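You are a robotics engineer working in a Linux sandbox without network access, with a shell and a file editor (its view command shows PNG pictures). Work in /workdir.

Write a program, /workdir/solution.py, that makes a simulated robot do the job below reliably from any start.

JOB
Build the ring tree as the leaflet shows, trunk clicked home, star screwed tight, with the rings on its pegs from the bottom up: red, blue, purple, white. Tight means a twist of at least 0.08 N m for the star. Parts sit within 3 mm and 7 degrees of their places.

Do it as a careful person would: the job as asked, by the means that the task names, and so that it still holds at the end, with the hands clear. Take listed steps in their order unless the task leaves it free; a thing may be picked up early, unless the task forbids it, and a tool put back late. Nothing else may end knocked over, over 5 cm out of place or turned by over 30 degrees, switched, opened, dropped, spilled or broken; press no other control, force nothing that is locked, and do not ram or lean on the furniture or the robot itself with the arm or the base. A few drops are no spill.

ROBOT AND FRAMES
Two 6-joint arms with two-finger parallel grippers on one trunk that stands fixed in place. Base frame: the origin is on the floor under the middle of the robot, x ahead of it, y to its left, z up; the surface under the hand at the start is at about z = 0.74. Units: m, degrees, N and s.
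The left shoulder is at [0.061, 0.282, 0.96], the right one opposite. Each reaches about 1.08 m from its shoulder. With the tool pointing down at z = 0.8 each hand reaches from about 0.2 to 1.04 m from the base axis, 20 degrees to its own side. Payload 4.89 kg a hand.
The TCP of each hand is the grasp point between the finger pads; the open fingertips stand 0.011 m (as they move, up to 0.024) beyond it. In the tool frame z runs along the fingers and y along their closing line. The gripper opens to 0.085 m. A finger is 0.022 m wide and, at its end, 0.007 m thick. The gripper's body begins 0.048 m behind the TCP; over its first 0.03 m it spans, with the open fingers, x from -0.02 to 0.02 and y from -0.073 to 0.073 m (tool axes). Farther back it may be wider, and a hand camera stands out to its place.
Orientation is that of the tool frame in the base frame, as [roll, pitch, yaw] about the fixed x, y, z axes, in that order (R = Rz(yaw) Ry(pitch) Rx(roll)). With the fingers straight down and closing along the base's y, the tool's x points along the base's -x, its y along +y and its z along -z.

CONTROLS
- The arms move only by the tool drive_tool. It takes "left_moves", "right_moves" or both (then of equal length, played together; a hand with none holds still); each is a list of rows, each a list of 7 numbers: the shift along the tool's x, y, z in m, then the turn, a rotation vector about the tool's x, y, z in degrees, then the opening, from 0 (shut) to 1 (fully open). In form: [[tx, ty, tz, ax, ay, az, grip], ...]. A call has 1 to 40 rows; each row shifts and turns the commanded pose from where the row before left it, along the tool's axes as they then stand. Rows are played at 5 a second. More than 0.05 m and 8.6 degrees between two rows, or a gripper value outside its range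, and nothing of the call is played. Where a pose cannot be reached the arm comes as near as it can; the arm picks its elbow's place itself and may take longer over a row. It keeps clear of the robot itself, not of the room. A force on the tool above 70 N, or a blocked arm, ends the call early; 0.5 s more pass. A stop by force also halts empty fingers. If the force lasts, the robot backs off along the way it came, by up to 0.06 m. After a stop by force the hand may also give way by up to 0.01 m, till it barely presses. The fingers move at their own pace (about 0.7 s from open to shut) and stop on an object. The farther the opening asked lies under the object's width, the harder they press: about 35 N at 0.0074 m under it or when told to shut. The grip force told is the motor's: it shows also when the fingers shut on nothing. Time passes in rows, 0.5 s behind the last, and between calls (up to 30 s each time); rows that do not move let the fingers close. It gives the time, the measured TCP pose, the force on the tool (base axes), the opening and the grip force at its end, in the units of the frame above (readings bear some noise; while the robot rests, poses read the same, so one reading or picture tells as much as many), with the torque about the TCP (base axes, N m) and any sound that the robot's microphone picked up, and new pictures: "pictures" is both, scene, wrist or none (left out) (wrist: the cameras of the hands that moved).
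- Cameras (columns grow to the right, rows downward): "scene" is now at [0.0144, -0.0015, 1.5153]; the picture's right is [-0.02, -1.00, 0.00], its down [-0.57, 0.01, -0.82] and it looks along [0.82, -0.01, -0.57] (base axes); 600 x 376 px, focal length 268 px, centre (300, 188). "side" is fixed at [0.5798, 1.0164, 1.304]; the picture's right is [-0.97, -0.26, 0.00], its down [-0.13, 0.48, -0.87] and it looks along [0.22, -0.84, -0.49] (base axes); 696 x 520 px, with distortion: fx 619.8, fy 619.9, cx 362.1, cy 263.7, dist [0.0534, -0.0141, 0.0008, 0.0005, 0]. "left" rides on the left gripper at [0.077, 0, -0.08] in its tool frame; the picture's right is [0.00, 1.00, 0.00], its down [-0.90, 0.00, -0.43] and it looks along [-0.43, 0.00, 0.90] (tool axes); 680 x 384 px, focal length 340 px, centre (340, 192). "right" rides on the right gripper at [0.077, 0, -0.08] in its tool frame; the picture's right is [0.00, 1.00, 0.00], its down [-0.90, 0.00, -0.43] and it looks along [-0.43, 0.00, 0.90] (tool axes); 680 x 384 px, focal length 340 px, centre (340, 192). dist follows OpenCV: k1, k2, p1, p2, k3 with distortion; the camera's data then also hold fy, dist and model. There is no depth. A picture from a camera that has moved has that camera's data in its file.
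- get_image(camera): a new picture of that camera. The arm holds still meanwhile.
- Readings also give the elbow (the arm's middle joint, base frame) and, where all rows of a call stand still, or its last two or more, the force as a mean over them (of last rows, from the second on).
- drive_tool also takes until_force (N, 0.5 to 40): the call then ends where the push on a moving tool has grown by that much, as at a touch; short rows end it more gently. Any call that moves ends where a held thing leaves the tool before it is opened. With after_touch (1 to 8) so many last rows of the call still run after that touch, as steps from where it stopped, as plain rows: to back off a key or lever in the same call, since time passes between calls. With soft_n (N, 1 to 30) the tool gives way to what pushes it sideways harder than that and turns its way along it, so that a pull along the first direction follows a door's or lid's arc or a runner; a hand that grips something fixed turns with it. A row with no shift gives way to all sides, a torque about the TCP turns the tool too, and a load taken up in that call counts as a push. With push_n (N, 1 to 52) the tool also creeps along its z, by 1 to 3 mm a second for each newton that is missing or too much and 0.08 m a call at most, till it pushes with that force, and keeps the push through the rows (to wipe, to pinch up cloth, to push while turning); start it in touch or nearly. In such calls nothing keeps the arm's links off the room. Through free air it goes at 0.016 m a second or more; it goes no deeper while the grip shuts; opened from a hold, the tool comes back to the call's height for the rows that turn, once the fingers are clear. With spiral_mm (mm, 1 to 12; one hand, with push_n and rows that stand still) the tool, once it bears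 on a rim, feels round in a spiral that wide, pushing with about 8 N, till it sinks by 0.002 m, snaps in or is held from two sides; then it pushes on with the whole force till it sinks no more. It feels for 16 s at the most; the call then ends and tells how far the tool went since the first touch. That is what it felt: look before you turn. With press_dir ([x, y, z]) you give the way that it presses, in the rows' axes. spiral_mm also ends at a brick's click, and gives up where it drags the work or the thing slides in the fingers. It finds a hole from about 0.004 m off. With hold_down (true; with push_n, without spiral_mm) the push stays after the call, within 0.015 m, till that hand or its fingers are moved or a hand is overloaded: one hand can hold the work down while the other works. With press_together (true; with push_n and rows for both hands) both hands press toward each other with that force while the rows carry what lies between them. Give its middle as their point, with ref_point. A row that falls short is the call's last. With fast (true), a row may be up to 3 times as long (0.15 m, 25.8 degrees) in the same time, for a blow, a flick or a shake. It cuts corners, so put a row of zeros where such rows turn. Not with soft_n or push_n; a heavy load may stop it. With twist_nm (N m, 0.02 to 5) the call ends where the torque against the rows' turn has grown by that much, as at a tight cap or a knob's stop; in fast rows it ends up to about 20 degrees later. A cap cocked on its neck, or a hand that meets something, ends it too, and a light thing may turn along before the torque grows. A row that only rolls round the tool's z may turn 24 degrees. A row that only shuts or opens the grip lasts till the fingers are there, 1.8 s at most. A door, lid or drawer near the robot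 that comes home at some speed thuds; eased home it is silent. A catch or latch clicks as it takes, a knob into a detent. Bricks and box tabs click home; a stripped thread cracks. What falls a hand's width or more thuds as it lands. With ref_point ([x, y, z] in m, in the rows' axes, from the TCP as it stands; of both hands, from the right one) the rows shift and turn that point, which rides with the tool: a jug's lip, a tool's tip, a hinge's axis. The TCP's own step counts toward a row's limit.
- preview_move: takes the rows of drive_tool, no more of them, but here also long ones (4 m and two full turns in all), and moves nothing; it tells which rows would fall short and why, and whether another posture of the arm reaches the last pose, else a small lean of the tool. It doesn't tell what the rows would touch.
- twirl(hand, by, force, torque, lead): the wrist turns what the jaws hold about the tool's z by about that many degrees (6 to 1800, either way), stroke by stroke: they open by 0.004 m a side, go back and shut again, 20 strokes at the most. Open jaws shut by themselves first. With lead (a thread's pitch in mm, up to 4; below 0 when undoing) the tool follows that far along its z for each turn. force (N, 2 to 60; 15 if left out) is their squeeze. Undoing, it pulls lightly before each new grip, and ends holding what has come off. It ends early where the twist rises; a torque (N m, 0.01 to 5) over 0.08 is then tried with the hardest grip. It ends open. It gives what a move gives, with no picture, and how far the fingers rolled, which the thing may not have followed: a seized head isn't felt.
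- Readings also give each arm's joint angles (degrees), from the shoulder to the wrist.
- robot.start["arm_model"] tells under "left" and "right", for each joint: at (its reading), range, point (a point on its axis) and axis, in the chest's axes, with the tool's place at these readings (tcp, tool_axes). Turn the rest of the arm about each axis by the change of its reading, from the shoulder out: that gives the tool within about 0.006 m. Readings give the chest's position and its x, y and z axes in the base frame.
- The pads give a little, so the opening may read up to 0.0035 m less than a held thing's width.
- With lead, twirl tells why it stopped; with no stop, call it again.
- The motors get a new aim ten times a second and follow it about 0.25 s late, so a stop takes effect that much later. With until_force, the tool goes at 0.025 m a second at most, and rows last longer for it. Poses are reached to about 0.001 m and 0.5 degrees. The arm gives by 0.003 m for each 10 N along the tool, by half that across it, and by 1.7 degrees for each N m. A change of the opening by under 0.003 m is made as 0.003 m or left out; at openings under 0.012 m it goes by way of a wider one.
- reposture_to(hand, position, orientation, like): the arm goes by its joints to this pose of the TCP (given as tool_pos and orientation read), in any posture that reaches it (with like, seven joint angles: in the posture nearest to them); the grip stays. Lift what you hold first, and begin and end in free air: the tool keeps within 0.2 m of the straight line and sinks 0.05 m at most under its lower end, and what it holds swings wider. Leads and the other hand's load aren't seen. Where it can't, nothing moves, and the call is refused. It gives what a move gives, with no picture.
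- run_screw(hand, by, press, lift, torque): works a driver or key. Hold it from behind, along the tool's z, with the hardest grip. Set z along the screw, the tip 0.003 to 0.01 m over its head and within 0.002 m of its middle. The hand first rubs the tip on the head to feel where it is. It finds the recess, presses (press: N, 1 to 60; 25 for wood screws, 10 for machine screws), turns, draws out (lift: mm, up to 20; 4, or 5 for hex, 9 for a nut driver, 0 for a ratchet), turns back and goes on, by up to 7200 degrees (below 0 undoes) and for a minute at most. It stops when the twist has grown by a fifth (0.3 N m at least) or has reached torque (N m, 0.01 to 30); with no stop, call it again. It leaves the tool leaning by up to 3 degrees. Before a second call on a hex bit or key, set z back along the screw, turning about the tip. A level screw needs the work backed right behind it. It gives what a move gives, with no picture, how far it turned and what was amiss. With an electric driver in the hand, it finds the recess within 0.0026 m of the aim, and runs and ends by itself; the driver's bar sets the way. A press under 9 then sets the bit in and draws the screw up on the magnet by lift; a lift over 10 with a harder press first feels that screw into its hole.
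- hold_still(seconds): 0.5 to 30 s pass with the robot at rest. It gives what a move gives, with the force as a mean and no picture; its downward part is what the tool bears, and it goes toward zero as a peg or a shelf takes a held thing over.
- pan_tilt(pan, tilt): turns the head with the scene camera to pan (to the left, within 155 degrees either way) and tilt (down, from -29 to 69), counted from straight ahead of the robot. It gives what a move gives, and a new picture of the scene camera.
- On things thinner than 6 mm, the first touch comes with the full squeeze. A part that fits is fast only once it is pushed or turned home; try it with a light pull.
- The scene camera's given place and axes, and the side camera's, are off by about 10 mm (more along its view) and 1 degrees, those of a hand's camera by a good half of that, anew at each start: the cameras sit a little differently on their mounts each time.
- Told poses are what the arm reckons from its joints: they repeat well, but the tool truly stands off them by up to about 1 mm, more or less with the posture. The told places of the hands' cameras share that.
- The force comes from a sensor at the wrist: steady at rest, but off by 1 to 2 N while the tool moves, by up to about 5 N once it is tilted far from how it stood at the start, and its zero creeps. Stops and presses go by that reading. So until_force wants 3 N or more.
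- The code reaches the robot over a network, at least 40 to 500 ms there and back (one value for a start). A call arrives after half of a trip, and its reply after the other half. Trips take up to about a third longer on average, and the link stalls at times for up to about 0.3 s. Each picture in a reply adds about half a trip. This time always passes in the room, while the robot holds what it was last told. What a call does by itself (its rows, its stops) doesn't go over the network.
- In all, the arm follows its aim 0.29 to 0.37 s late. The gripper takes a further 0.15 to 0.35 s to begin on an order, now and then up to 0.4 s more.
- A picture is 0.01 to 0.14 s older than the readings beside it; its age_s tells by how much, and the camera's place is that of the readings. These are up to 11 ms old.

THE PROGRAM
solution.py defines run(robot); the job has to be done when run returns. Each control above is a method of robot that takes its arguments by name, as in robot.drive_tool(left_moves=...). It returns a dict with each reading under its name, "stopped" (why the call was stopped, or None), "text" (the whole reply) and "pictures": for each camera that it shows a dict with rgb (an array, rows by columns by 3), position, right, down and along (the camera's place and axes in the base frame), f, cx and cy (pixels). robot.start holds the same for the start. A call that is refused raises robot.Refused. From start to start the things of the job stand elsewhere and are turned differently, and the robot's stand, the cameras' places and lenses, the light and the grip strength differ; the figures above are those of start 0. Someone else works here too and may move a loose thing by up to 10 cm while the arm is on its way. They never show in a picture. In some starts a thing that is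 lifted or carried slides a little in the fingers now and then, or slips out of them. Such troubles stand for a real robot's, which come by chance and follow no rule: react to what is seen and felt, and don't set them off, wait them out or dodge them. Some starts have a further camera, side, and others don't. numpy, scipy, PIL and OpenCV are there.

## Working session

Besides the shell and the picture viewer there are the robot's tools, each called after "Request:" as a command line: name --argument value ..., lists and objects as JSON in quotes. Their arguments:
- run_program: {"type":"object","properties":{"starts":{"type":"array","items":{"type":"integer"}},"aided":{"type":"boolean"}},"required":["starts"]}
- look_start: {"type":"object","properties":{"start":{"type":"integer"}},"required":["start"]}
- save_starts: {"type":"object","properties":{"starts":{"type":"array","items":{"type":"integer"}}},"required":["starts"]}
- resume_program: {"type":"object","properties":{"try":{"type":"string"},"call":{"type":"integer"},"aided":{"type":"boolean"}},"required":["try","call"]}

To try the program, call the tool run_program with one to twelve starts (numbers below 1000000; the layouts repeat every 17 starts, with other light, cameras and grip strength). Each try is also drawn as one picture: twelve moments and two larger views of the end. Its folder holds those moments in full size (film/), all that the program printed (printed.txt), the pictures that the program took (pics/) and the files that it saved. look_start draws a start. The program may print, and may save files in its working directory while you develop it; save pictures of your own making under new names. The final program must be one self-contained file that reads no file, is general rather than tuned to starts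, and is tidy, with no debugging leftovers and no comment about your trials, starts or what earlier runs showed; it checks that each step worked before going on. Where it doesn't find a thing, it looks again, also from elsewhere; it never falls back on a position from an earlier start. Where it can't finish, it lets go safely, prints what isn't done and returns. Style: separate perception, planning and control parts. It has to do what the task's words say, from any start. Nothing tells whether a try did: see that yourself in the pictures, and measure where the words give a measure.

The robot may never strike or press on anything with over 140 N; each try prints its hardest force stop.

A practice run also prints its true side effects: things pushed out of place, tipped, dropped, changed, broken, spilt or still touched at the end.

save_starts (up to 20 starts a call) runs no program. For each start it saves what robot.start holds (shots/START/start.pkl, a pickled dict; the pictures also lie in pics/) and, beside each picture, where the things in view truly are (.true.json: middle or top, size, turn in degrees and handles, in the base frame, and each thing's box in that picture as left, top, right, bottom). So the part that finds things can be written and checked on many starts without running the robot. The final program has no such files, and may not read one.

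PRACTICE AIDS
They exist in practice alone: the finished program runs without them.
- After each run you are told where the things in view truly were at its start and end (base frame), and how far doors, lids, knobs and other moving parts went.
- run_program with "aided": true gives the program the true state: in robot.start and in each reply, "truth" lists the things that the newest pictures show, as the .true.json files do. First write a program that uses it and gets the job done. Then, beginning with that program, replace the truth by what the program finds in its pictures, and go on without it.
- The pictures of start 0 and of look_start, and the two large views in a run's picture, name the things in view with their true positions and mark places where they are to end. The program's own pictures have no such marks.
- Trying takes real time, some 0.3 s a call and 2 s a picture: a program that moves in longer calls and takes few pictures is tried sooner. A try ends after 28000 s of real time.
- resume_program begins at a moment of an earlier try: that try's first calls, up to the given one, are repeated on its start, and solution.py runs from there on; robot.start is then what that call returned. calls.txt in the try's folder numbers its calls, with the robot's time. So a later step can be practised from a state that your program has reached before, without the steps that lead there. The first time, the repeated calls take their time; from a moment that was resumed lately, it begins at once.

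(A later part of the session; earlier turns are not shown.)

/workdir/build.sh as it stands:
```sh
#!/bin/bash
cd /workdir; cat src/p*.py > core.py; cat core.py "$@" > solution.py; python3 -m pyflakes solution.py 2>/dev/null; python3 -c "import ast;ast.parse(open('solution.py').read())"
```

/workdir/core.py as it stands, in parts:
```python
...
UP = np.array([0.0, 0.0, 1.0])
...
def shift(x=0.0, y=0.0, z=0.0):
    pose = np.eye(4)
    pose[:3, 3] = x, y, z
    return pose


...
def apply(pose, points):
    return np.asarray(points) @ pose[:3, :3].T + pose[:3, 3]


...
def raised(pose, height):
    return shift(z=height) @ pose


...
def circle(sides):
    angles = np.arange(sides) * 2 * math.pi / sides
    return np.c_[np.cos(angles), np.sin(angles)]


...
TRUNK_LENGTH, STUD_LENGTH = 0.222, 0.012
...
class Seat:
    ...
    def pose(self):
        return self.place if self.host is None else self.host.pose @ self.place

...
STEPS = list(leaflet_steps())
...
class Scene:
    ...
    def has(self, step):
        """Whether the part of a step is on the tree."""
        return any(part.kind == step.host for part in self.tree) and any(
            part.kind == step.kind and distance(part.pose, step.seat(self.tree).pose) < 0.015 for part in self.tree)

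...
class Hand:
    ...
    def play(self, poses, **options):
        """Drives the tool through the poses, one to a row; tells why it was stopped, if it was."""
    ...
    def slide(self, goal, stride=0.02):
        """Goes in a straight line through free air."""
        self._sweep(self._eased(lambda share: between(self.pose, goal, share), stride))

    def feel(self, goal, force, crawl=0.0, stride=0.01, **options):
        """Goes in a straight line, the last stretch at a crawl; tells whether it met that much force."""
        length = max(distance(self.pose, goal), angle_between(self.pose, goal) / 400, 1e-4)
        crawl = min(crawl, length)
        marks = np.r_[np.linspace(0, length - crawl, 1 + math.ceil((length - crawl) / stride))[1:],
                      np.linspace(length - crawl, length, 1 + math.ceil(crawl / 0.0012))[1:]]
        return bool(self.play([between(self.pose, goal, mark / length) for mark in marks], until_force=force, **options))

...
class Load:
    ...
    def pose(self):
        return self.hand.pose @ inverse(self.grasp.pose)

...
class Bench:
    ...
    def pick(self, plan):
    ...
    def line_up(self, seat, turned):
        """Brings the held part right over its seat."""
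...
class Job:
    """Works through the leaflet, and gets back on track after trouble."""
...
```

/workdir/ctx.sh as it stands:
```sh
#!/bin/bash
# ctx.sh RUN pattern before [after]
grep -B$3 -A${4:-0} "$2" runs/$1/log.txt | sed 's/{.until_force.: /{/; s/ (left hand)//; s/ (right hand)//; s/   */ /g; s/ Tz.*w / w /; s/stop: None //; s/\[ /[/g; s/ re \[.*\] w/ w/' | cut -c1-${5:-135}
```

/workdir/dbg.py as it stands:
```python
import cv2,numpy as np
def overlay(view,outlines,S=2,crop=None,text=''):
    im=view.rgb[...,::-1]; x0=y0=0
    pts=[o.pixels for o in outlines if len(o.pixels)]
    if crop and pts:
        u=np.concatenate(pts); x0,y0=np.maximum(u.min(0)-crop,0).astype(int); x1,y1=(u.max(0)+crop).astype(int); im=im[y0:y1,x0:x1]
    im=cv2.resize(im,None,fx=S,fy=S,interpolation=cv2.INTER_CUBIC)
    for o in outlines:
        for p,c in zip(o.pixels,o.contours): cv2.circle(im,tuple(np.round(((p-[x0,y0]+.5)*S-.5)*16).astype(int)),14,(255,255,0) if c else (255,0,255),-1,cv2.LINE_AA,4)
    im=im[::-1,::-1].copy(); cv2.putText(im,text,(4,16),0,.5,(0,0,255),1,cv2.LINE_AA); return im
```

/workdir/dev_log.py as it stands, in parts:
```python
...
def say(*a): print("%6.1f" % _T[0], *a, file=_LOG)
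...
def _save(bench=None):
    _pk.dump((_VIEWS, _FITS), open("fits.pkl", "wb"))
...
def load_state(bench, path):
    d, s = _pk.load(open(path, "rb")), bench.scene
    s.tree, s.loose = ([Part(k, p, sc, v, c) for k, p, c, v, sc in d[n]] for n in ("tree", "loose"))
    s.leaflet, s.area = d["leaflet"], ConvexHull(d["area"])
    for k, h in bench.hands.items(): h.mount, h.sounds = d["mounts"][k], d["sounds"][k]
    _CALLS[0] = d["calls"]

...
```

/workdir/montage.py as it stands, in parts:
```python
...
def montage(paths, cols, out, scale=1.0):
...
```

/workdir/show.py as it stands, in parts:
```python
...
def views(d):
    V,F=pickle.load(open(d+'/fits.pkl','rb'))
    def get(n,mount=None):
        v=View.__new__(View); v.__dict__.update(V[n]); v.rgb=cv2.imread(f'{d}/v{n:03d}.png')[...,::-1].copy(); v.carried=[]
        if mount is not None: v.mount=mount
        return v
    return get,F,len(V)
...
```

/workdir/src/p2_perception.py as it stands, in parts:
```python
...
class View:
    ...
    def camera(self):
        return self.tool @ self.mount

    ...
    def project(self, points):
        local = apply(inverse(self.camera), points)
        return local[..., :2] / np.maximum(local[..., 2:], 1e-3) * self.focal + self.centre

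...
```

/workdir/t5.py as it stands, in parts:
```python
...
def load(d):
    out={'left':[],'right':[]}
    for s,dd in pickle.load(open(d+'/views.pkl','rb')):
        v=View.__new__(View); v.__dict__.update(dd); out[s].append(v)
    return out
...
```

```bash
cd /workdir && cat dev_log.py dev_stud.py dev_drop.py; cat t19.py; cat crop.py show.py; ls runs
```

```text
# ---- development hooks
import pickle as _pk, time as _time, traceback as _tb
_LOG = open("log.txt", "w", buffering=1)
_VIEWS, _FITS, _T = [], [], [0.0]
np.set_printoptions(precision=4, suppress=True, linewidth=200)
def say(*a): print("%6.1f" % _T[0], *a, file=_LOG)
def _delta(a, b):
    return "d(mm)=%s r=%s" % (((b[:3, 3] - a[:3, 3]) * 1000).round(1), Rotation.from_matrix(b[:3, :3] @ a[:3, :3].T).as_rotvec(degrees=True).round(1))
_look = Hand.look
def _look2(self):
    before = self.pose; v = _look(self); v.number = len(_VIEWS); v.truth = _LAST[0].get('truth')
    _VIEWS.append({k: x for k, x in v.__dict__.items() if k != "rgb"}); cv2.imwrite("v%03d.png" % v.number, v.rgb[..., ::-1])
    say("   look", self.side[0], "v%d" % v.number, "call", _CALLS[0], _delta(before, v.tool), "re", (self.reading_error * 1000).round(1), "w", self.width)
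    return v
Hand.look = _look2
_CALLS, _LAST = [0], [None]
_init = Hand.__init__
class _Counting:
    def __init__(s, r): s.r = r
    def __getattr__(s, n):
        a = getattr(s.r, n)
        if n in ("drive_tool", "get_image", "hold_still", "twirl", "pan_tilt"):
            def f(**k):
                _CALLS[0] += 1
                _LAST[0] = a(**k)
                return _LAST[0]
            return f
        return a
def _init2(self, robot, side): _init(self, _Counting(robot), side)
Hand.__init__ = _init2
_play = Hand.play
def _play2(self, poses, **o):
    goal = poses[-1]; r = _play(self, poses, **o); _T[0] = self.reply["time_s"]
    extra = {k: v for k, v in self.reply.items() if not k.startswith(("left", "right", "chest", "head")) and k not in ("time_s", "text", "pictures", "stopped", "truth", "taken", "stops so far") and not k.startswith("stopped in") and v}
    if r or o or extra or len(poses) == 2:
        say("   play", self.side[0], len(poses), {k: v for k, v in o.items() if k != "press_dir"}, "stop:", r and r.replace("stopped in ", "").replace("the force on the tool changed by as much as was asked", "TOUCH").split(";")[0], "off", ((self.measured_pose - goal)[:3, 3] * 1000).round(1), "z %.4f" % (self.height - TABLE_Z), "F", self.force.round(1), "Tz %.3f" % self.torque[2], "j6 %.0f" % self.joints[5], "w", self.width, extra or "")
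    return r
Hand.play = _play2
def _wrap_fit(name, pose_of, kinds_of):
    f = globals()[name]
    def g(*a, **k):
        views = a[0] if isinstance(a[0], list) else [a[0]]
        before = pose_of(a).copy(); fit = f(*a, **k)
        if _QUIET[0] == 0:
            pieces = kinds_of(a, before)
            say("  ", name, pieces[0][0], "v", [v.number for v in views], "sc %.2f sn %.2f n %d" % (fit.score, fit.snug, fit.edges), _delta(before, fit.pose))
            _FITS.append((name, [(v.number, v.mount) for v in views], pieces, before, fit.pose, fit.score))
        return fit
    globals()[name] = g
_QUIET = [0]
_sightings = sightings
def sightings(*a, **k):
    _QUIET[0] += 1
    try: return _sightings(*a, **k)
    finally: _QUIET[0] -= 1
_wrap_fit("locate", lambda a: a[2], lambda a, b: [(a[1], np.eye(4))])
_wrap_fit("follow_load", lambda a: a[2], lambda a, b: [(a[1], np.eye(4))])
_wrap_fit("follow_tree", lambda a: a[1][0].pose, lambda a, b: [(p.kind, inverse(b) @ p.pose) for p in a[1]])
_wrap_fit("follow_bough", lambda a: a[1].pose, lambda a, b: [(a[1].kind, np.eye(4))])
_find_parts = find_parts
def find_parts(views, *a, **k):
    r = _find_parts(views, *a, **k)
    if r: say("FOUND v", [v.number for v in views], len(r), "; ".join("%s %.3f %.3f s%.2f" % (p.kind, *p.middle[:2], p.score) + (" %s" % p.colour_votes.round(0) if p.kind == "ring" else "") for p in r))
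    return r
_identify = identify
def identify(views, close, kinds, cloud, others):
    r = _identify(views, close, kinds, cloud, others)
    T = [t for v in close for t in v.truth or [] if r and r.kind.split()[-1] in t['name']]
    t = min(T, key=lambda t: np.linalg.norm(r.middle - t['centre']), default=None)
    say("HUNT", kinds, "at", cloud.mean(axis=0).round(3), "v", [v.number for v in close], r and (r.kind, r.middle.round(3), "lean %.0f" % lean(r.pose)), t and ("err", ((r.middle - t['centre']) * 1000).round(), t['tilt']))
    return r
_fit_stray = fit_stray
def fit_stray(views, kind, cloud, others):
    fit = _fit_stray(views, kind, cloud, others)
    say("   stray", kind, "sc %.2f sn %.2f share %.2f" % (fit.score, fit.snug, fit.share))
    for v in views: _FITS.append(("stray", [(v.number, v.mount)], [(kind, np.eye(4))], fit.pose, fit.pose, fit.score))
    return fit
_survey = Bench.survey
def _survey2(self):
    keep_state(self, "s%03d" % _CALLS[0]); say("SURVEY call", _CALLS[0], "doubted", [p.name for p in self.doubted]); _survey(self); say("SURVEYED missing", dict(self.scene.missing()))
Bench.survey = _survey2
_pick = Bench.pick
def _pick2(self, plan):
    g = plan.grasp
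    keep_state(self, "s%03d" % _CALLS[0])
    say("PICK", plan.part.name, plan.part.middle[:2].round(3), plan.side, "tilt", round(180 - lean(g.pose)), "cam", "low" if g.pose[2, 0] <= 1e-6 else "high", "at", g.pose[:3, 3].round(3), "cost %.1f" % plan.cost, "to", plan.seat.host.kind if plan.seat.host else plan.seat.pose[:2, 3].round(3), "call", _CALLS[0])
    return _pick(self, plan)
Bench.pick = _pick2
_tinit = Trouble.__init__
def _tinit2(self, *a):
    Exception.__init__(self, *a); say("TROUBLE", *a)
Trouble.__init__ = _tinit2
def _save(bench=None):
    _pk.dump((_VIEWS, _FITS), open("fits.pkl", "wb"))
def keep_state(bench, name):
    s = bench.scene
    _pk.dump(dict(tree=[(p.kind, p.pose, p.colour, p.colour_votes, p.score) for p in s.tree], loose=[(p.kind, p.pose, p.colour, p.colour_votes, p.score) for p in s.loose], leaflet=s.leaflet, area=s.area.points, mounts={k: h.mount for k, h in bench.hands.items()}, sounds={k: h.sounds for k, h in bench.hands.items()}, calls=_CALLS[0]), open(name + ".pkl", "wb"))
def load_state(bench, path):
    d, s = _pk.load(open(path, "rb")), bench.scene
    s.tree, s.loose = ([Part(k, p, sc, v, c) for k, p, c, v, sc in d[n]] for n in ("tree", "loose"))
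    s.leaflet, s.area = d["leaflet"], ConvexHull(d["area"])
    for k, h in bench.hands.items(): h.mount, h.sounds = d["mounts"][k], d["sounds"][k]
    _CALLS[0] = d["calls"]

_presence = presence
def presence(view, kind, pose, others=()):
    r = _presence(view, kind, pose, others)
    say("   presence", kind, "v%d" % view.number, "%.2f" % r, band_votes(view, pose, others).round(1) if kind == "ring" else "")
    return r
_run = run
def run(robot):
    t0 = _time.process_time()
    try:
        _run(robot)
    except Exception:
        say(_tb.format_exc()); print("CRASH")
    say("END cpu %.0f calls %d" % (_time.process_time() - t0, _CALLS[0]))
    _save()


_lower = Bench.lower
def _lower2(self, seat, turned):
    if seat.host and seat.kind in BOUGH_LENGTHS:
        self.load.hand.slide(raised(seat.pose @ turned @ self.load.grasp.pose, seat.entry - 0.0095), 0.005)
        v = self.look_at_load(); say("STUD", seat.kind, v.number)
    return _lower(self, seat, turned)
Bench.lower = _lower2


# ---- drop test: lets go of parts on their way, to practise the recovery
_RNG, _BENCH, _DROPPED = np.random.default_rng(int(_time.time())), [None], Counter()
_binit = Bench.__init__
def _binit2(self, robot): _binit(self, robot); _BENCH[0] = self
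Bench.__init__ = _binit2
_sweep = Hand._sweep
def _sweep2(self, poses):
    load = _BENCH[0].load
    key = load and (load.part.name, len(_BENCH[0].scene.tree))
    if load and load.hand is self and distance(poses[0], poses[-1]) > 0.1 and not _DROPPED[key] and load.part.kind != "base":
        _DROPPED[key] += 1
        if _RNG.random() < (0.4 if load.part.kind in ("ring", "bead") else 0.8):
            k = max(1, int(len(poses) * _RNG.uniform(0.1, 0.75)))
            self.play(poses[:k]); self.opening = load.grasp.opening; self.play(poses[k:k + 4])
            say("DROP", load.part.name, self.pose[:3, 3].round(3))
            raise Trouble("dropped for practice")
    return _sweep(self, poses)
Hand._sweep = _sweep2
"""replay hunts: t19.py RUN [max] ; ONLY=view ids"""
from t17 import *
import re,glob,os,core
def events(run):
    d='runs/'+run; first=0; seen=-1; out=[]
    for l in open(d+'/log.txt'):
        if ' look ' in l: seen=int(re.search(r' v(\d+) ',l)[1]); call=int(re.search(r'call (\d+)',l)[1])
        if 'SURVEY call' in l: first=seen+1
        if 'HUNT' in l:
            m=re.search(r"HUNT (\[.*?\]) at \[(.*?)\] v (\[.*?\]) (\S+)",l)
            out.append((eval(m[1]),np.array(m[2].split(),float),eval(m[3]),first,call,m[4]!='None'))
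    return out
if __name__=='__main__':
  for run in sys.argv[1:]:
    d='runs/'+run; get,F,N=views(d); states=sorted(int(f.split('/s')[-1][:-4]) for f in glob.glob(d+'/s[0-9]*.pkl')); done=[]
    for kinds,spot,close,first,call,ok in events(run):
        if os.environ.get('ONLY') and close[0] not in eval(os.environ['ONLY']): continue
        if sum(np.linalg.norm(spot-p)<.03 for p in done)>=2: continue
        done.append(spot); later=[s for s in states if s>=call]
        sc,_=state(d,'s%03d'%(later[0] if later else states[-1]))
        gone=[p for p in sc.loose if p.kind in kinds and np.linalg.norm(p.middle-spot)<(.15 if is_long(p.kind) else .025)]
        things=as_things([p for p in sc.tree+sc.loose if p not in gone]+[Part('leaflet',sc.leaflet@turn('y',LEAFLET_LEAN))])
        V=[get(n) for n in range(first,close[-1]+1)]; t=time.time()
        C=stray_clouds(V[:-len(close)],paint_of(kinds[0]),things,*TABLE_BOX)
        C=[c for c in C if np.linalg.norm(c.mean(0)-spot)<.05] or [spot[None]]
        fits=[]; f0=core.fit_stray
        core.fit_stray=lambda *a: fits.append(f0(*a)) or fits[-1]
        r=identify(V,V[-len(close):],kinds,C[0],things); core.fit_stray=f0
        T=[t for v in V for t in v.truth or [] if r and r.kind.split()[-1] in t['name']]
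        tt=min(T,key=lambda t:np.linalg.norm(r.middle-t['centre']),default=None)
        print(run[-2:],close[0],kinds[0][:7],'was',int(ok),'gone',len(gone),' '.join('%.2f/%.2f'%(f.score,f.snug) for f in fits),r and 'lean %.0f'%lean(r.pose),tt and (((r.middle-tt['centre'])*1000).round().astype(int).tolist(),tt['tilt']),'t%.0f'%(time.time()-t),flush=True)
"""crop.py RUN:ids:x,y,z ...  crops round a point"""
from show import *
out=[]
for a in sys.argv[1:]:
    run,ids,p=a.split(':'); get,F,N=views('runs/'+run)
    for n in eval(ids):
        v=get(n); c=v.project(np.array(eval(p))); im=cv2.getRectSubPix(v.rgb[...,::-1].copy(),(90,70),tuple(map(float,c)))
        out.append(cv2.resize(im,None,fx=3.5,fy=3.5,interpolation=cv2.INTER_CUBIC)[::-1,::-1].copy())
montage(out,3,'v/a.png')
"""show.py RUN first last [scale] : overlays of the logged fits"""
import sys,pickle
from core import *
from dbg import *; from montage import montage
def views(d):
    V,F=pickle.load(open(d+'/fits.pkl','rb'))
    def get(n,mount=None):
        v=View.__new__(View); v.__dict__.update(V[n]); v.rgb=cv2.imread(f'{d}/v{n:03d}.png')[...,::-1].copy(); v.carried=[]
        if mount is not None: v.mount=mount
        return v
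    return get,F,len(V)
if __name__=='__main__':
    get,F,N=views(sys.argv[1]); ids=eval(sys.argv[2]); S=float(sys.argv[3]) if len(sys.argv)>3 else 1; out=[]
    for n in ids:
        if n>=N: continue
        last={}
        for name,vs,pieces,before,pose,score in F:
            if vs[-1][0]==n and name!='follow_host': last[name]=(vs[-1][1],pieces,pose,score)
        v=get(n); o=[]
        for name,(m,pieces,pose,score) in last.items():
            v.mount=m; o.append(Outline(v,[(shape_of(k),p) for k,p in pieces],pose))
        out.append(overlay(v,o,S,text=f'{n} '+' '.join(f'{k[-4:]}={x[3]:.2f}' for k,x in last.items())))
    montage(out,int(sys.argv[4]) if len(sys.argv)>4 else 3,'v/a.png')
002_start0
003_start0
004_start0
005_start0
005_start1
005_start2
005_start3
005_start4
005_start5
006_start12
006_start14
006_start15
006_start7
006_start9
007_start1
008_start1
009_start1
010_start1
011_start1
012_start1
013_start1
014_start1
015_start1
016_start1
017_start1
018_start17
018_start19
018_start20
018_start21
019_start17
020_start23
020_start25
020_start27
020_start28
020_start30
020_start33
021_start35
021_start37
021_start39
```

```bash
cd /workdir && for r in runs/021_*; do echo $r; grep STUD $r/log.txt | cut -c1-200; done
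```

```text
runs/021_start35
 339.1 STUD longest bough 55
 852.8 STUD long bough 138
1192.7 STUD medium bough 196
runs/021_start37
runs/021_start39
 494.0 STUD longest bough 74
 918.6 STUD long bough 138
1463.0 STUD medium bough 230
1967.6 STUD short bough 300
```

```bash
cd /workdir && cat > t20.py <<'E'
"""crops round the trunk's stud: t20.py RUN:id ..."""
from show import *
import glob,re
from t17 import state
out=[]
for a in sys.argv[1:]:
    run,n=a.split(':'); n=int(n); get,F,N=views('runs/'+run); v=get(n)
    tree=[f for f in F if f[0]=='follow_tree' and f[1][-1][0]<=n][-1]
    v.mount=[f for f in F if f[1][-1][0]==n][-1][1][-1][1]
    trunk=tree[4]@tree[2][1][1]
    c=v.project(apply(trunk,(0,0,TRUNK_LENGTH+.008)))
    im=cv2.getRectSubPix(v.rgb[...,::-1].copy(),(110,90),tuple(map(float,c)))
    im=cv2.resize(im,None,fx=3.5,fy=3.5,interpolation=cv2.INTER_CUBIC)
    for z in (TRUNK_LENGTH,TRUNK_LENGTH+STUD_LENGTH):
        for p in circle(12)*.0027:
            q=(v.project(apply(trunk,(*p,z)))-c+(54.5,44.5)+.5)*3.5-.5
            cv2.circle(im,tuple(map(int,q.round())),1,(0,0,255),-1)
    out.append(im[::-1,::-1].copy()); print(a,np.linalg.norm(apply(trunk,(0,0,TRUNK_LENGTH))-v.camera[:3,3]).round(3),c.round())
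montage(out,4,'v/a.png')
E
python3 t20.py 021_start35:55 021_start35:138 021_start35:196 021_start39:74 021_start39:138 021_start39:230 021_start39:300; ./ctx.sh 020_start27 "won't go down" 40 3 170 | head -70
```

```text
021_start35:55 0.15 [356. 280.]
021_start35:138 0.141 [357. 251.]
021_start35:196 0.14 [358. 268.]
021_start39:74 0.151 [348. 260.]
021_start39:138 0.151 [350. 262.]
021_start39:230 0.152 [348. 279.]
021_start39:300 0.132 [350. 248.]
```

View /workdir/v/a.png

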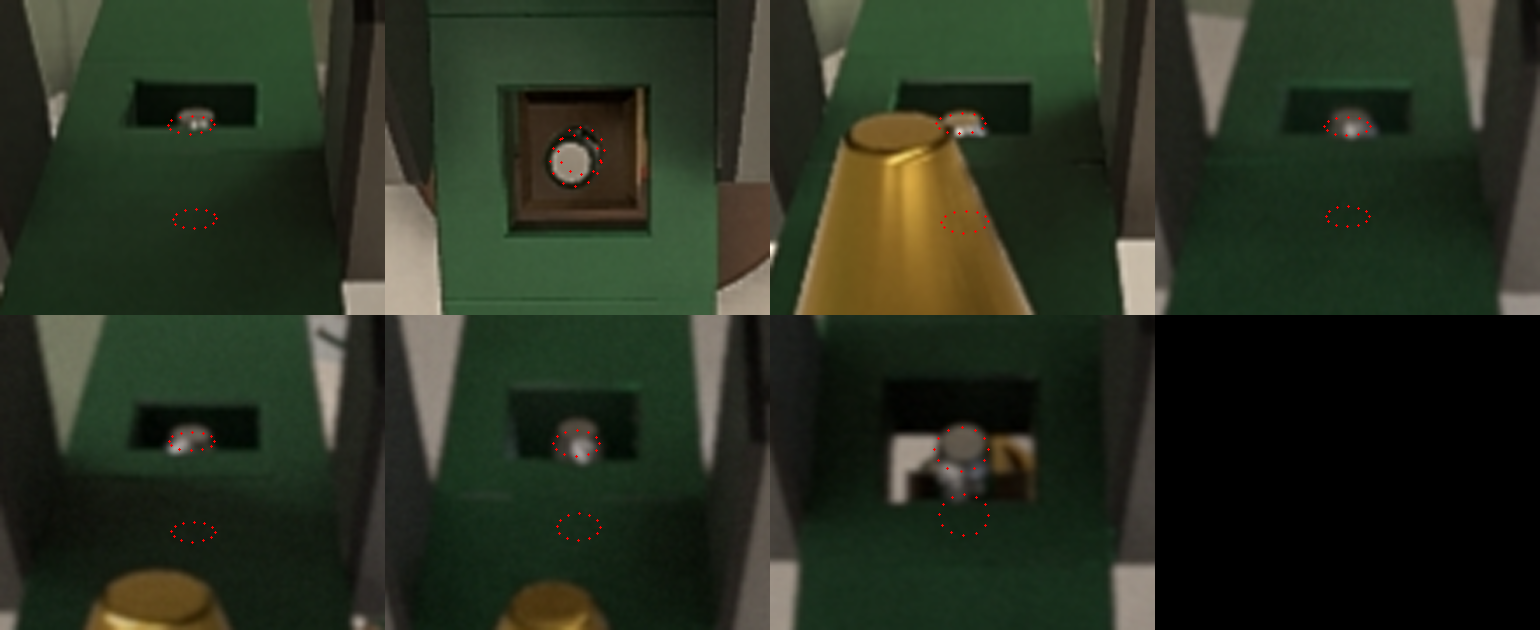

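```bash
cd /workdir && grep -n "TROUBLE\|PICK" runs/020_start27/log.txt | cut -c1-190 | head -20; cat t16.py
```

```text
15:  73.7 PICK trunk [ 0.605 -0.203] right tilt 45 cam low at [-0.02 -0.    0.1 ] cost 0.7 to base call 27
44: 180.4 PICK bead [0.796 0.035] left tilt 40 cam low at [-0.008  0.     0.031] cost 0.7 to trunk call 54
67: 241.9 PICK longest bough [0.713 0.447] left tilt 28 cam low at [-0.031  0.     0.028] cost 1.1 to trunk call 73
94: 309.2 PICK red ring [0.857 0.037] right tilt 28 cam low at [-0.005  0.     0.029] cost 0.5 to longest bough call 95
114: 357.0 PICK red ring [ 0.652 -0.02 ] right tilt 0 cam low at [-0.     0.     0.026] cost 0.0 to longest bough call 110
134: 394.3 PICK bead [0.941 0.109] left tilt 40 cam low at [-0.008  0.     0.031] cost 0.8 to trunk call 124
160: 467.2 PICK long bough [0.833 0.359] left tilt 28 cam low at [-0.031  0.     0.028] cost 1.0 to trunk call 146
185: 525.8 PICK blue ring [0.615 0.159] left tilt 28 cam low at [-0.005  0.     0.029] cost 0.5 to long bough call 165
193: 542.2 TROUBLE a move of the left hand was stopped: stopped in row 7 (left hand): the held thing left the tool; the commanded pose is now the measured one
205: 579.8 PICK blue ring [0.625 0.158] right tilt 28 cam low at [-0.005  0.     0.029] cost 0.5 to long bough call 189
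229: 645.2 PICK blue ring [ 0.987 -0.092] right tilt 42 cam low at [-0.008  0.     0.027] cost 1.3 to long bough call 205
253: 688.1 PICK bead [ 0.572 -0.044] left tilt 40 cam low at [-0.008  0.     0.031] cost 0.7 to trunk call 221
276: 756.3 PICK medium bough [0.601 0.397] left tilt 0 cam low at [-0.04   0.     0.026] cost 0.8 to trunk call 241
299: 830.8 TROUBLE the medium bough can't be put down the way it is held
302: 830.8 TROUBLE there is no place to put the medium bough down
305: 830.8 TROUBLE there is no place to put the medium bough down
308: 830.8 TROUBLE there is no place to put the medium bough down
311: 830.8 TROUBLE there is no place to put the medium bough down
314: 830.8 TROUBLE there is no place to put the medium bough down
317: 830.8 TROUBLE there is no place to put the medium bough down
"""in-hand fits of boughs against truth: error along/across/up in mm, tilt"""
import sys,pickle
from core import *
np.set_printoptions(precision=1,suppress=True,linewidth=160)
for run in sys.argv[2:]:
    V,F=pickle.load(open(f'runs/{run}/fits.pkl','rb'))
    for name,vs,pieces,before,pose,score in F:
        n=vs[-1][0]; T=V[n].get('truth'); kind=pieces[0][0]
        if not T or name!='follow_load' or sys.argv[1] not in kind: continue
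        t=[t for t in T if t['name']==kind]
        if not t: continue
        t=t[0]; c=apply(pose,(0,0,.017)); tool=V[n]['tool']
        ax=pose[:3,:3]*np.sign(pose[:3,0]@tool[:3,0]+1e-9)
        b=[t for t in T if t['name']=='tree base']
        print(run[-7:],n,kind[:7],'tilt',round(180-lean(tool)),'err',((c-t['centre'])@pose[:3,:3])*1000,'lean est %.1f true %s'%(lean(pose),t['tilt']),'moved %.1f'%(distance(before,pose)*1000),'true off',(np.array(t['centre'])-b[0]['centre'])@pose[:3,:3]*[1000,1000,0] if b else '')
```

```bash
cd /workdir && sed -n 276,300p runs/020_start27/log.txt | cut -c1-200; python3 t16.py bough 020_start27 020_start25 020_start28 020_start30 2>&1 | cut -c1-150 | awk '{print}' | tail -70
```

```text
 756.3 PICK medium bough [0.601 0.397] left tilt 0 cam low at [-0.04   0.     0.026] cost 0.8 to trunk call 241
 763.9    look l v81 call 243 d(mm)=[ 0.7 -0.  -0.5] r=[ 0.  -0.2 -0.2] re [-0.4  1.3  0.5] w 0.0466
 763.9    locate medium bough v [81] sc 0.84 sn 0.75 n 237 d(mm)=[ 0.9 -0.1 -0.6] r=[-0.   0.   0.1]
 769.5    play l 11 {'until_force': 6.0} stop: None off [-0.3 -0.  -0.1] z 0.0268 F [ 0.1  0.1 -0.6] Tz 0.030 j6 69 w 0.0466 
 769.5    look l v82 call 245 d(mm)=[-0.2  0.3 -0.2] r=[-0.  -0.1  0.2] re [-0.5  0.9  0.7] w 0.0466
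 769.5    presence medium bough v82 0.68 
 772.5    play l 2 {} stop: None off [0.  0.1 0.1] z 0.0267 F [-0.2  0.2 -0.5] Tz 0.030 j6 69 w 0.03 
 783.3    look l v83 call 249 d(mm)=[ 1.2  1.4 -0.1] r=[-0.3  0.4  0.2] re [-0.5  0.3  0.6] w 0.03
 783.3    follow_load medium bough v [83] sc 0.92 sn 0.68 n 136 d(mm)=[-0.1 -0.5 -4.9] r=[ 3.1  0.3 -0.1]
 783.3    follow_tree base v [83] sc 0.61 sn 0.42 n 143 d(mm)=[ 1.   0.1 -0. ] r=[-0.   0.   0.2]
 787.3    look l v84 call 251 d(mm)=[-0.1 -0.5 -0. ] r=[ 0.3 -0.2 -0. ] re [-0.6  0.8  0.6] w 0.03
 787.3    follow_load medium bough v [84] sc 0.91 sn 0.66 n 137 d(mm)=[-0.  0. -0.] r=[-0. -0. -0.]
 787.3    follow_tree base v [83, 84] sc 0.66 sn 0.50 n 143 d(mm)=[ 0.7 -0.1  0. ] r=[ 0.  -0.   0.4]
 796.0    play l 29 {'until_force': 6.0, 'soft_n': 2} stop: None off [0.7 1.  1.8] z 0.2610 F [ 0.3 -1.   4.3] Tz 0.040 j6 -79 w 0.03 
 799.2    play l 32 {'until_force': 6.0, 'soft_n': 2} stop: row 11 (left hand): TOUCH off [-0.4 -1.5 56.5] z 0.2427 F [ 0.3 -2.1  0.6] Tz 0.110 j6 -78 w 0.03 
 800.8    play l 24 {'until_force': 6.0, 'soft_n': 2} stop: row 4 (left hand): TOUCH off [ 0.   0.  56.5] z 0.2427 F [ 0.2 -1.5  0.2] Tz 0.140 j6 -78 w 0.03 
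 804.0    play l 10 {'push_n': 6, 'soft_n': 2} stop: None off [ 0.   0.  -0.2] z 0.2425 F [-1.2 -0.8  5.2] Tz 0.160 j6 -78 w 0.03 
 821.4    play l 10 {'push_n': 6, 'spiral_mm': 4} stop: None off [-0.2  0.3 -0.9] z 0.2416 F [-5.1 -0.4  7.1] Tz -0.040 j6 -77 w 0.03 {'the left tool went since the first touch': [-0.0004, 0.0003, -0.
 827.3    play l 23 {'until_force': 10, 'soft_n': 2} stop: None off [13.8  0.2 -3.5] z 0.2927 F [-0.2  0.  -1.5] Tz -0.010 j6 -76 w 0.03 
 828.8    play l 2 {'until_force': 10, 'soft_n': 2} stop: None off [-0.2  0.2 -0. ] z 0.2962 F [-0.1 -0.3 -1.7] Tz -0.010 j6 -76 w 0.03 
 830.8    look l v85 call 260 d(mm)=[-0.   0.2  0.1] r=[ 0.2 -0.  -0. ] re [-0.3  0.4  0.4] w 0.03
 830.8    follow_load medium bough v [85] sc 0.64 sn 0.53 n 83 d(mm)=[-0.  -0.1 18.5] r=[-21.3  -2.1  -0.1]
 830.8    follow_tree base v [85] sc 0.65 sn 0.50 n 153 d(mm)=[-0.1  0.6 -0.1] r=[-0.  -0.   0.2]
 830.8 TROUBLE the medium bough can't be put down the way it is held
 830.8    look l v86 call 261 d(mm)=[0. 0. 0.] r=[0. 0. 0.] re [-0.3  0.4  0.4] w 0.03
start27 27 longest tilt 28 err [ 0.   0.8 -1.3] lean est 0.6 true 1 moved 0.6 true off [ 1.8 -2.4  0. ]
start27 28 longest tilt 28 err [ 0.3  0.2 -1.3] lean est 0.2 true 0 moved 0.2 true off [-0.6 54.6  0. ]
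start27 29 longest tilt 28 err [-0.1  0.2 -0.7] lean est 0.4 true 1 moved 0.0 true off [ -1.9 -56.8   0. ]
start27 30 longest tilt 28 err [ 0.3  0.6 -0.7] lean est 0.1 true 0 moved 0.0 true off [ 0.4 -0.3  0. ]
start27 50 long bo tilt 28 err [ 1.  -0.  -0.4] lean est 3.2 true 3 moved 2.8 true off [-17.2   1.1   0. ]
start27 51 long bo tilt 31 err [ 0.5 -0.6 -1.3] lean est 0.4 true 1 moved 0.0 true off [-1.6 -1.1  0. ]
start27 52 long bo tilt 32 err [ 1.4 -0.7 -0.6] lean est 0.3 true 0 moved 0.0 true off [-0.5 -0.1  0. ]
start27 83 medium  tilt 1 err [ 0.9  0.8 -0.8] lean est 2.9 true 3 moved 4.9 true off [-15.7  -3.3   0. ]
start27 84 medium  tilt 3 err [ 1.2  0.4 -1.3] lean est 0.4 true 0 moved 0.0 true off [-2.5 -0.1  0. ]
start27 85 medium  tilt 3 err [ 0.7  0.5 -2.2] lean est 21.2 true 22 moved 18.5 true off [107.2   0.    0. ]
start27 86 medium  tilt 3 err [ 0.8  0.5 -2.1] lean est 21.3 true 22 moved 0.1 true off [107.3   0.    0. ]
start27 87 medium  tilt 3 err [ 0.8  0.5 -2.1] lean est 21.3 true 22 moved 0.0 true off [107.4   0.    0. ]
start27 88 medium  tilt 3 err [ 0.8  0.5 -2.1] lean est 21.3 true 22 moved 0.0 true off [107.4   0.1   0. ]
start27 89 medium  tilt 3 err [ 0.8  0.5 -2.1] lean est 21.3 true 22 moved 0.0 true off [107.5   0.1   0. ]
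start27 90 medium  tilt 3 err [ 0.8  0.5 -2.1] lean est 21.3 true 22 moved 0.0 true off [107.5   0.1   0. ]
start27 91 medium  tilt 3 err [ 0.8  0.5 -2.1] lean est 21.3 true 22 moved 0.0 true off [107.6   0.1   0. ]
start27 92 medium  tilt 3 err [ 0.8  0.5 -2.1] lean est 21.3 true 22 moved 0.0 true off [107.6   0.1   0. ]
start27 93 medium  tilt 3 err [ 0.8  0.5 -2.1] lean est 21.3 true 22 moved 0.0 true off [107.7   0.1   0. ]
start27 94 medium  tilt 3 err [ 0.8  0.5 -2.1] lean est 21.3 true 22 moved 0.0 true off [107.7   0.1   0. ]
start27 95 medium  tilt 3 err [ 0.8  0.5 -2.1] lean est 21.4 true 22 moved 0.0 true off [107.8   0.1   0. ]
start27 96 medium  tilt 3 err [ 0.8  0.5 -2.1] lean est 21.4 true 22 moved 0.0 true off [107.8   0.1   0. ]
start27 97 medium  tilt 3 err [ 0.8  0.5 -2.1] lean est 21.4 true 22 moved 0.0 true off [107.8   0.1   0. ]
start25 32 longest tilt 28 err [0.6 0.5 0.9] lean est 0.4 true 0 moved 0.0 true off [-1.2  0.7  0. ]
start25 33 longest tilt 28 err [ 0.1 -0.1  0.6] lean est 0.3 true 0 moved 0.1 true off [0.2 1.4 0. ]
start25 55 long bo tilt 28 err [ 1.3 -0.9  0.9] lean est 0.2 true 1 moved 0.3 true off [-0.4 -0.   0. ]
start25 56 long bo tilt 29 err [ 0.7 -0.3  1. ] lean est 0.3 true 0 moved 0.1 true off [ 1.5 -0.3  0. ]
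start25 57 long bo tilt 28 err [ 1.6 -0.3  0.4] lean est 0.4 true 1 moved 0.0 true off [-2.2  2.4  0. ]
start25 58 long bo tilt 28 err [ 0.8 -0.3  0.7] lean est 0.3 true 0 moved 0.0 true off [ 1.2 -0.4  0. ]
start25 77 medium  tilt 0 err [ 0.5  0.9 -0.1] lean est 0.1 true 0 moved 0.2 true off [-1.5  0.5  0. ]
start25 78 medium  tilt 0 err [0.3 1.  0.1] lean est 0.1 true 0 moved 0.1 true off [-1.4  0.5  0. ]
start25 79 medium  tilt 0 err [ 0.   0.8 -0.3] lean est 0.1 true 0 moved 0.0 true off [-0.4  0.3  0. ]
start25 99 short b tilt 0 err [1.5 0.1 0.3] lean est 0.2 true 1 moved 0.0 true off [-0.8  0.2  0. ]
start25 100 short b tilt 0 err [ 0.7 -0.2 -0.1] lean est 0.3 true 0 moved 0.0 true off [ 0.4 -1.1  0. ]
start28 27 longest tilt 28 err [ 0.8 -0.4 -0.1] lean est 2.0 true 2 moved 2.0 true off [-10.9  -2.7   0. ]
start28 28 longest tilt 30 err [ 0.9 -0.4 -0.4] lean est 0.2 true 0 moved 0.0 true off [ -0.8 -54.    0. ]
start28 29 longest tilt 30 err [ 0.7 -0.4 -0.3] lean est 0.2 true 0 moved 0.0 true off [0.6 0.6 0. ]
start28 48 long bo tilt 28 err [-0.6 -1.1 -0.2] lean est 0.2 true 1 moved 0.0 true off [3.  0.6 0. ]
start28 49 long bo tilt 28 err [-0.1 -0.7 -0.4] lean est 0.2 true 1 moved 0.0 true off [ 0.4 -0.3  0. ]
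start28 68 medium  tilt 15 err [ 1.8  0.3 -0.1] lean est 0.2 true 0 moved 0.1 true off [-0.3 -2.6  0. ]
start28 69 medium  tilt 15 err [ 1.3  0.7 -0.2] lean est 0.3 true 0 moved 0.1 true off [-0.8 -1.5  0. ]
start28 88 short b tilt 15 err [-0.3 -0.9 -0. ] lean est 0.2 true 0 moved 0.0 true off [0.1 2.9 0. ]
start28 89 short b tilt 15 err [-0.4 -0.1 -0.2] lean est 0.2 true 0 moved 0.0 true off [ 0.2 -0.2  0. ]
start30 34 longest tilt 28 err [ 0.8  0.2 -2. ] lean est 0.4 true 1 moved 2.7 true off [-0.9 -1.   0. ]
start30 35 longest tilt 28 err [ 0.7  0.2 -2.2] lean est 0.1 true 0 moved 0.0 true off [-0.8 54.4  0. ]
start30 36 longest tilt 28 err [ 0.5 -0.  -1.6] lean est 0.1 true 0 moved 0.0 true off [ -0.2 -55.1   0. ]
start30 37 longest tilt 28 err [ 0.2  0.3 -1.6] lean est 0.0 true 0 moved 0.0 true off [0.2 0.1 0. ]
start30 57 long bo tilt 28 err [ 0.8  0.4 -1.1] lean est 0.5 true 0 moved 0.1 true off [-1.1  0.1  0. ]
start30 58 long bo tilt 28 err [-0.1 -0.7 -1.5] lean est 0.2 true 0 moved 0.1 true off [0.7 0.7 0. ]
start30 77 medium  tilt 0 err [-0.5 -0.2 -0.3] lean est 0.2 true 1 moved 0.1 true off [-0.8  0.7  0. ]
start30 78 medium  tilt 0 err [ 0.2 -0.3 -0.3] lean est 0.2 true 1 moved 0.0 true off [-0.7  0.5  0. ]
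start30 97 short b tilt 15 err [ 1.1  0.2 -2.3] lean est 0.4 true 0 moved 4.0 true off [ 2.8 -0.9  0. ]
start30 98 short b tilt 15 err [ 1.5 -0.2 -2.1] lean est 0.3 true 0 moved 0.1 true off [0.3 0.2 0. ]
start30 99 short b tilt 14 err [ 0.9 -0.2 -2.2] lean est 0.3 true 0 moved 0.0 true off [-1.9  0.4  0. ]
```

```bash
cd /workdir; cat dev_e3.py dev_state.py; cat ed.py; ls runs/020_start27 | grep -v "^v" ; sed -n 238,254p runs/020_start27/calls.txt | cut -c1-150; grep -h PICK runs/020_start2[58]/log.txt runs/020_start30/log.txt | grep "PICK [a-z]* bough" | cut -c1-130
```

```text
def run(robot):
    job = Job(robot); b, s = job.bench, job.scene
    try:
        load_state(b, STATE)
        step = next(st for st in STEPS if not s.has(st))
        plan = s.plan(step); b.pick(plan)
        seat, hand = plan.seat, b.load.hand
        def rows(goal, pitch, **o):
            n = max(1, math.ceil(distance(hand.pose, goal) / pitch))
            return hand.play([between(hand.pose, goal, (k + 1) / n) for k in range(n)], **o)
        def left(goal): return (hand.height - goal[2, 3]) * 1000
        def A(goal, pitch=0.0012, **o):
            out = []
            for _ in range(3):
                st = rows(raised(goal, 0.02), pitch, until_force=10, **o); out.append("%.0f" % left(goal))
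                if not st: break
            return out
        def B(goal): return A(goal, 0.0025)
        def C(goal): return A(goal, 0.0025, soft_n=2)
        def D(goal, **o):
            out = []
            for _ in range(5):
                if left(goal) < 60: break
                hand.press(12, 3, **o); out.append("%.0f" % left(goal))
            return out
        def E(goal): return D(goal, soft_n=2)
        for off in ((0, 0), (0.0012, 0), (0, 0.0012), (-0.001, -0.001)):
            for m in (A, B, C, D, E):
                b.line_up(seat, plan.turned)
                goal = shift(*off) @ seat.pose @ plan.turned @ b.load.grasp.pose
                hand.slide(raised(goal, seat.entry + 0.008)); hand.look(); hand.slide(raised(goal, seat.entry + 0.003)); f0 = hand.force; t0 = _T[0]
                try: out = m(goal)
                except Trouble as t: out = str(t)
                say("RESULT", m.__name__, off, out, "t %.0f" % (_T[0] - t0), "dF", (hand.force - f0).round(1), _delta(goal, hand.measured_pose))
                hand.pose = hand.measured_pose
                top = raised(hand.pose, goal[2, 3] + seat.entry + 0.015 - hand.height)
                n = 0
                while rows(top, 0.002, until_force=10) and n < 6: n += 1
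                say("RESULT    up stalls", n)
    except Exception:
        say(_tb.format_exc())
    _save()
STATE="/workdir/runs/018_start17/s106.pkl"
import glob
def sub(n, old, new):
    path = glob.glob(f'/workdir/src/p{n}_*.py')[0] if isinstance(n, int) else n
    s = open(path).read()
    assert s.count(old) == 1, (path, old, s.count(old))
    open(path, 'w').write(s.replace(old, new))
def between(n, first, until, new):
    path = glob.glob(f'/workdir/src/p{n}_*.py')[0]
    s = open(path).read()
    assert s.count(first) == 1, (first, s.count(first))
    i = s.index(first); j = s.index(until, i + 1) if until else len(s)
    open(path, 'w').write(s[:i] + new + s[j:])
calls.txt
film
film.png
fits.pkl
log.txt
pics
printed.txt
s027.pkl
s054.pkl
s073.pkl
s095.pkl
s110.pkl
s124.pkl
s146.pkl
s165.pkl
s189.pkl
s205.pkl
s221.pkl
s241.pkl
solution.py
238 751.3 s drive_tool
239 753.7 s drive_tool
240 756.3 s drive_tool
241 756.8 s get_image
242 763.9 s drive_tool
243 764.5 s get_image
244 769.5 s drive_tool
245 770.1 s get_image
246 772.5 s drive_tool
247 775.2 s drive_tool
248 783.3 s drive_tool
249 783.8 s get_image
250 787.3 s drive_tool
251 787.8 s get_image
252 796.0 s drive_tool
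253 799.2 s drive_tool
254 800.8 s drive_tool
 230.0 PICK longest bough [0.722 0.487] left tilt 28 cam low at [-0.031  0.     0.028] cost 1.1 to trunk call 86
 432.5 PICK long bough [0.9   0.461] left tilt 28 cam low at [-0.031  0.     0.028] cost 1.0 to trunk call 160
 598.3 PICK medium bough [0.638 0.544] left tilt 0 cam low at [-0.04   0.     0.026] cost 0.8 to trunk call 226
 767.7 PICK short bough [0.822 0.402] left tilt 0 cam low at [-0.     0.     0.026] cost 0.2 to trunk call 291
 915.0 PICK top bough [0.708 0.287] left tilt 0 cam low at [-0.     0.     0.026] cost 0.3 to trunk call 353
 200.9 PICK longest bough [0.806 0.328] left tilt 28 cam low at [-0.031  0.     0.028] cost 1.2 to trunk call 71
 385.7 PICK long bough [0.909 0.327] left tilt 28 cam low at [-0.031  0.     0.028] cost 1.0 to trunk call 141
 545.5 PICK medium bough [0.611 0.314] right tilt 15 cam low at [-0.029  0.     0.028] cost 0.8 to trunk call 204
 718.2 PICK short bough [0.908 0.187] left tilt 15 cam low at [-0.004  0.     0.028] cost 0.3 to trunk call 269
 871.8 PICK top bough [0.686 0.414] left tilt 0 cam low at [-0.     0.     0.026] cost 0.6 to trunk call 333
 243.1 PICK longest bough [0.758 0.579] left tilt 28 cam low at [-0.031  0.     0.028] cost 1.1 to trunk call 92
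 426.4 PICK long bough [0.911 0.506] left tilt 28 cam low at [-0.031  0.     0.028] cost 0.9 to trunk call 165
 588.2 PICK medium bough [0.648 0.53 ] left tilt 0 cam low at [-0.04   0.     0.026] cost 0.8 to trunk call 227
 750.9 PICK short bough [0.953 0.339] left tilt 15 cam low at [-0.029  0.     0.028] cost 0.7 to trunk call 288
 898.0 PICK top bough [0.619 0.325] left tilt 0 cam low at [-0.     0.     0.026] cost 0.2 to trunk call 350
```

```bash
cd /workdir && cat > dev_e4.py <<'E'

def run(robot):
    job = Job(robot); b, s = job.bench, job.scene
    try:
        load_state(b, STATE)
        step = next(st for st in STEPS if not s.has(st))
        plan = s.plan(step); b.pick(plan)
        seat, hand = plan.seat, b.load.hand
        for off in ((0, 0), (0.003, 0), (-0.003, 0), (0, 0.003), (0, -0.003), (0.0015, 0.0015), (-0.0015, 0), (0.0042, 0)):
            b.line_up(seat, plan.turned)
            frame = seat.pose @ plan.turned
            goal = frame @ shift(*off) @ b.load.grasp.pose
            end = goal[2, 3] + seat.entry - STUD_LENGTH
            hand.slide(raised(goal, seat.entry + 0.008)); hand.feel(raised(hand.pose, end + 0.003 - hand.pose[2, 3]), 6, stride=0.0012)
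            hand.play([hand.pose] * 2)
            f0, t0 = hand.force, hand.torque
            say("RESULT off", off, "idle", f0, t0)
            for k in range(7):
                hand.play([raised(hand.pose, -0.0013)] * 3)
                F, T = hand.force - f0, hand.torque - t0
                hole = b.load.pose[:3, 3] - hand.pose[:3, 3]
                r = np.cross(UP, T - np.cross(hole, F)) / max(F[2], 1)
                say("RESULT    cmd %.1f meas %.1f" % ((hand.pose[2, 3] - end) * 1000, (hand.height - end) * 1000), "F", (F @ frame[:3, :3]).round(1), "T", (T @ frame[:3, :3]).round(3), "r", (r @ frame[:3, :3] * 1000).round(1)[:2])
                if F[2] > 2.5 or np.abs(F).max() > 4: break
            hand.slide(raised(hand.pose, 0.028), 0.005)
    except Exception:
        say(_tb.format_exc())
    _save()
STATE="/workdir/runs/020_start27/s241.pkl"
E
./build.sh dev_log.py dev_e4.py
```

```text
(no output)
```

Request:
resume_program --try "020_start27" --call 241 --aided true

```text
start 27: the program ran to its end; ended at 1023 s after 124 calls; force stops 0; side effects: rt bough2 is still touched; picture: runs/022_start27/film.png
truly, at the start (base frame, m): tree base middle [0.742, 0.158, 0.765], turned -83.0 degrees; wooden bead middle [0.94, 0.108, 0.753], turned 19.0 degrees; longest bough middle [0.714, 0.447, 0.757], turned -68.0 degrees; red ring middle [0.652, -0.02, 0.745], turned -34.0 degrees; red ring middle [0.856, 0.037, 0.745], turned -50.0 degrees; wooden bead middle [0.574, -0.044, 0.753], turned 7.0 degrees; long bough middle [0.833, 0.358, 0.757], turned 92.0 degrees; blue ring middle [0.987, -0.092, 0.745], turned -81.0 degrees; blue ring middle [0.615, 0.159, 0.745], turned 177.0 degrees; wooden bead middle [0.926, -0.184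, 0.753], turned -147.0 degrees; medium bough middle [0.602, 0.398, 0.757], turned 76.0 degrees; purple ring middle [0.669, 0.031, 0.745], turned 46.0 degrees; purple ring middle [0.824, -0.113, 0.745], turned -53.0 degrees; wooden bead middle [0.761, -0.129, 0.753], turned 166.0 degrees; short bough middle [0.967, 0.503, 0.757], turned 171.0 degrees; white ring middle [0.92, 0.042, 0.745], turned -126.0 degrees
truly, at the end (base frame, m): tree base middle [0.742, 0.158, 0.765], turned -83.0 degrees; wooden bead middle [0.741, 0.158, 0.841], turned 80.0 degrees; longest bough middle [0.742, 0.159, 0.833], turned -83.0 degrees; red ring middle [0.754, 0.062, 0.833], turned -41.0 degrees; red ring middle [0.733, 0.256, 0.833], turned -43.0 degrees; wooden bead middle [0.741, 0.158, 0.879], turned 35.0 degrees; long bough middle [0.742, 0.158, 0.871], turned -175.0 degrees; blue ring middle [0.82, 0.164, 0.871], turned 7.0 degrees; blue ring middle [0.663, 0.151, 0.871], turned 170.0 degrees; wooden bead middle [0.926, -0.184, 0.753], turned -147.0 degrees; medium bough middle [0.743, 0.155, 1.022], turned -84.0 degrees; purple ring middle [0.669, 0.031, 0.745], turned 46.0 degrees; purple ring middle [0.824, -0.113, 0.745], turned -53.0 degrees; wooden bead middle [0.761, -0.129, 0.753], turned 166.0 degrees; short bough middle [0.967, 0.503, 0.757], turned 171.0 degrees; white ring middle [0.92, 0.042, 0.745], turned -126.0 degrees
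```

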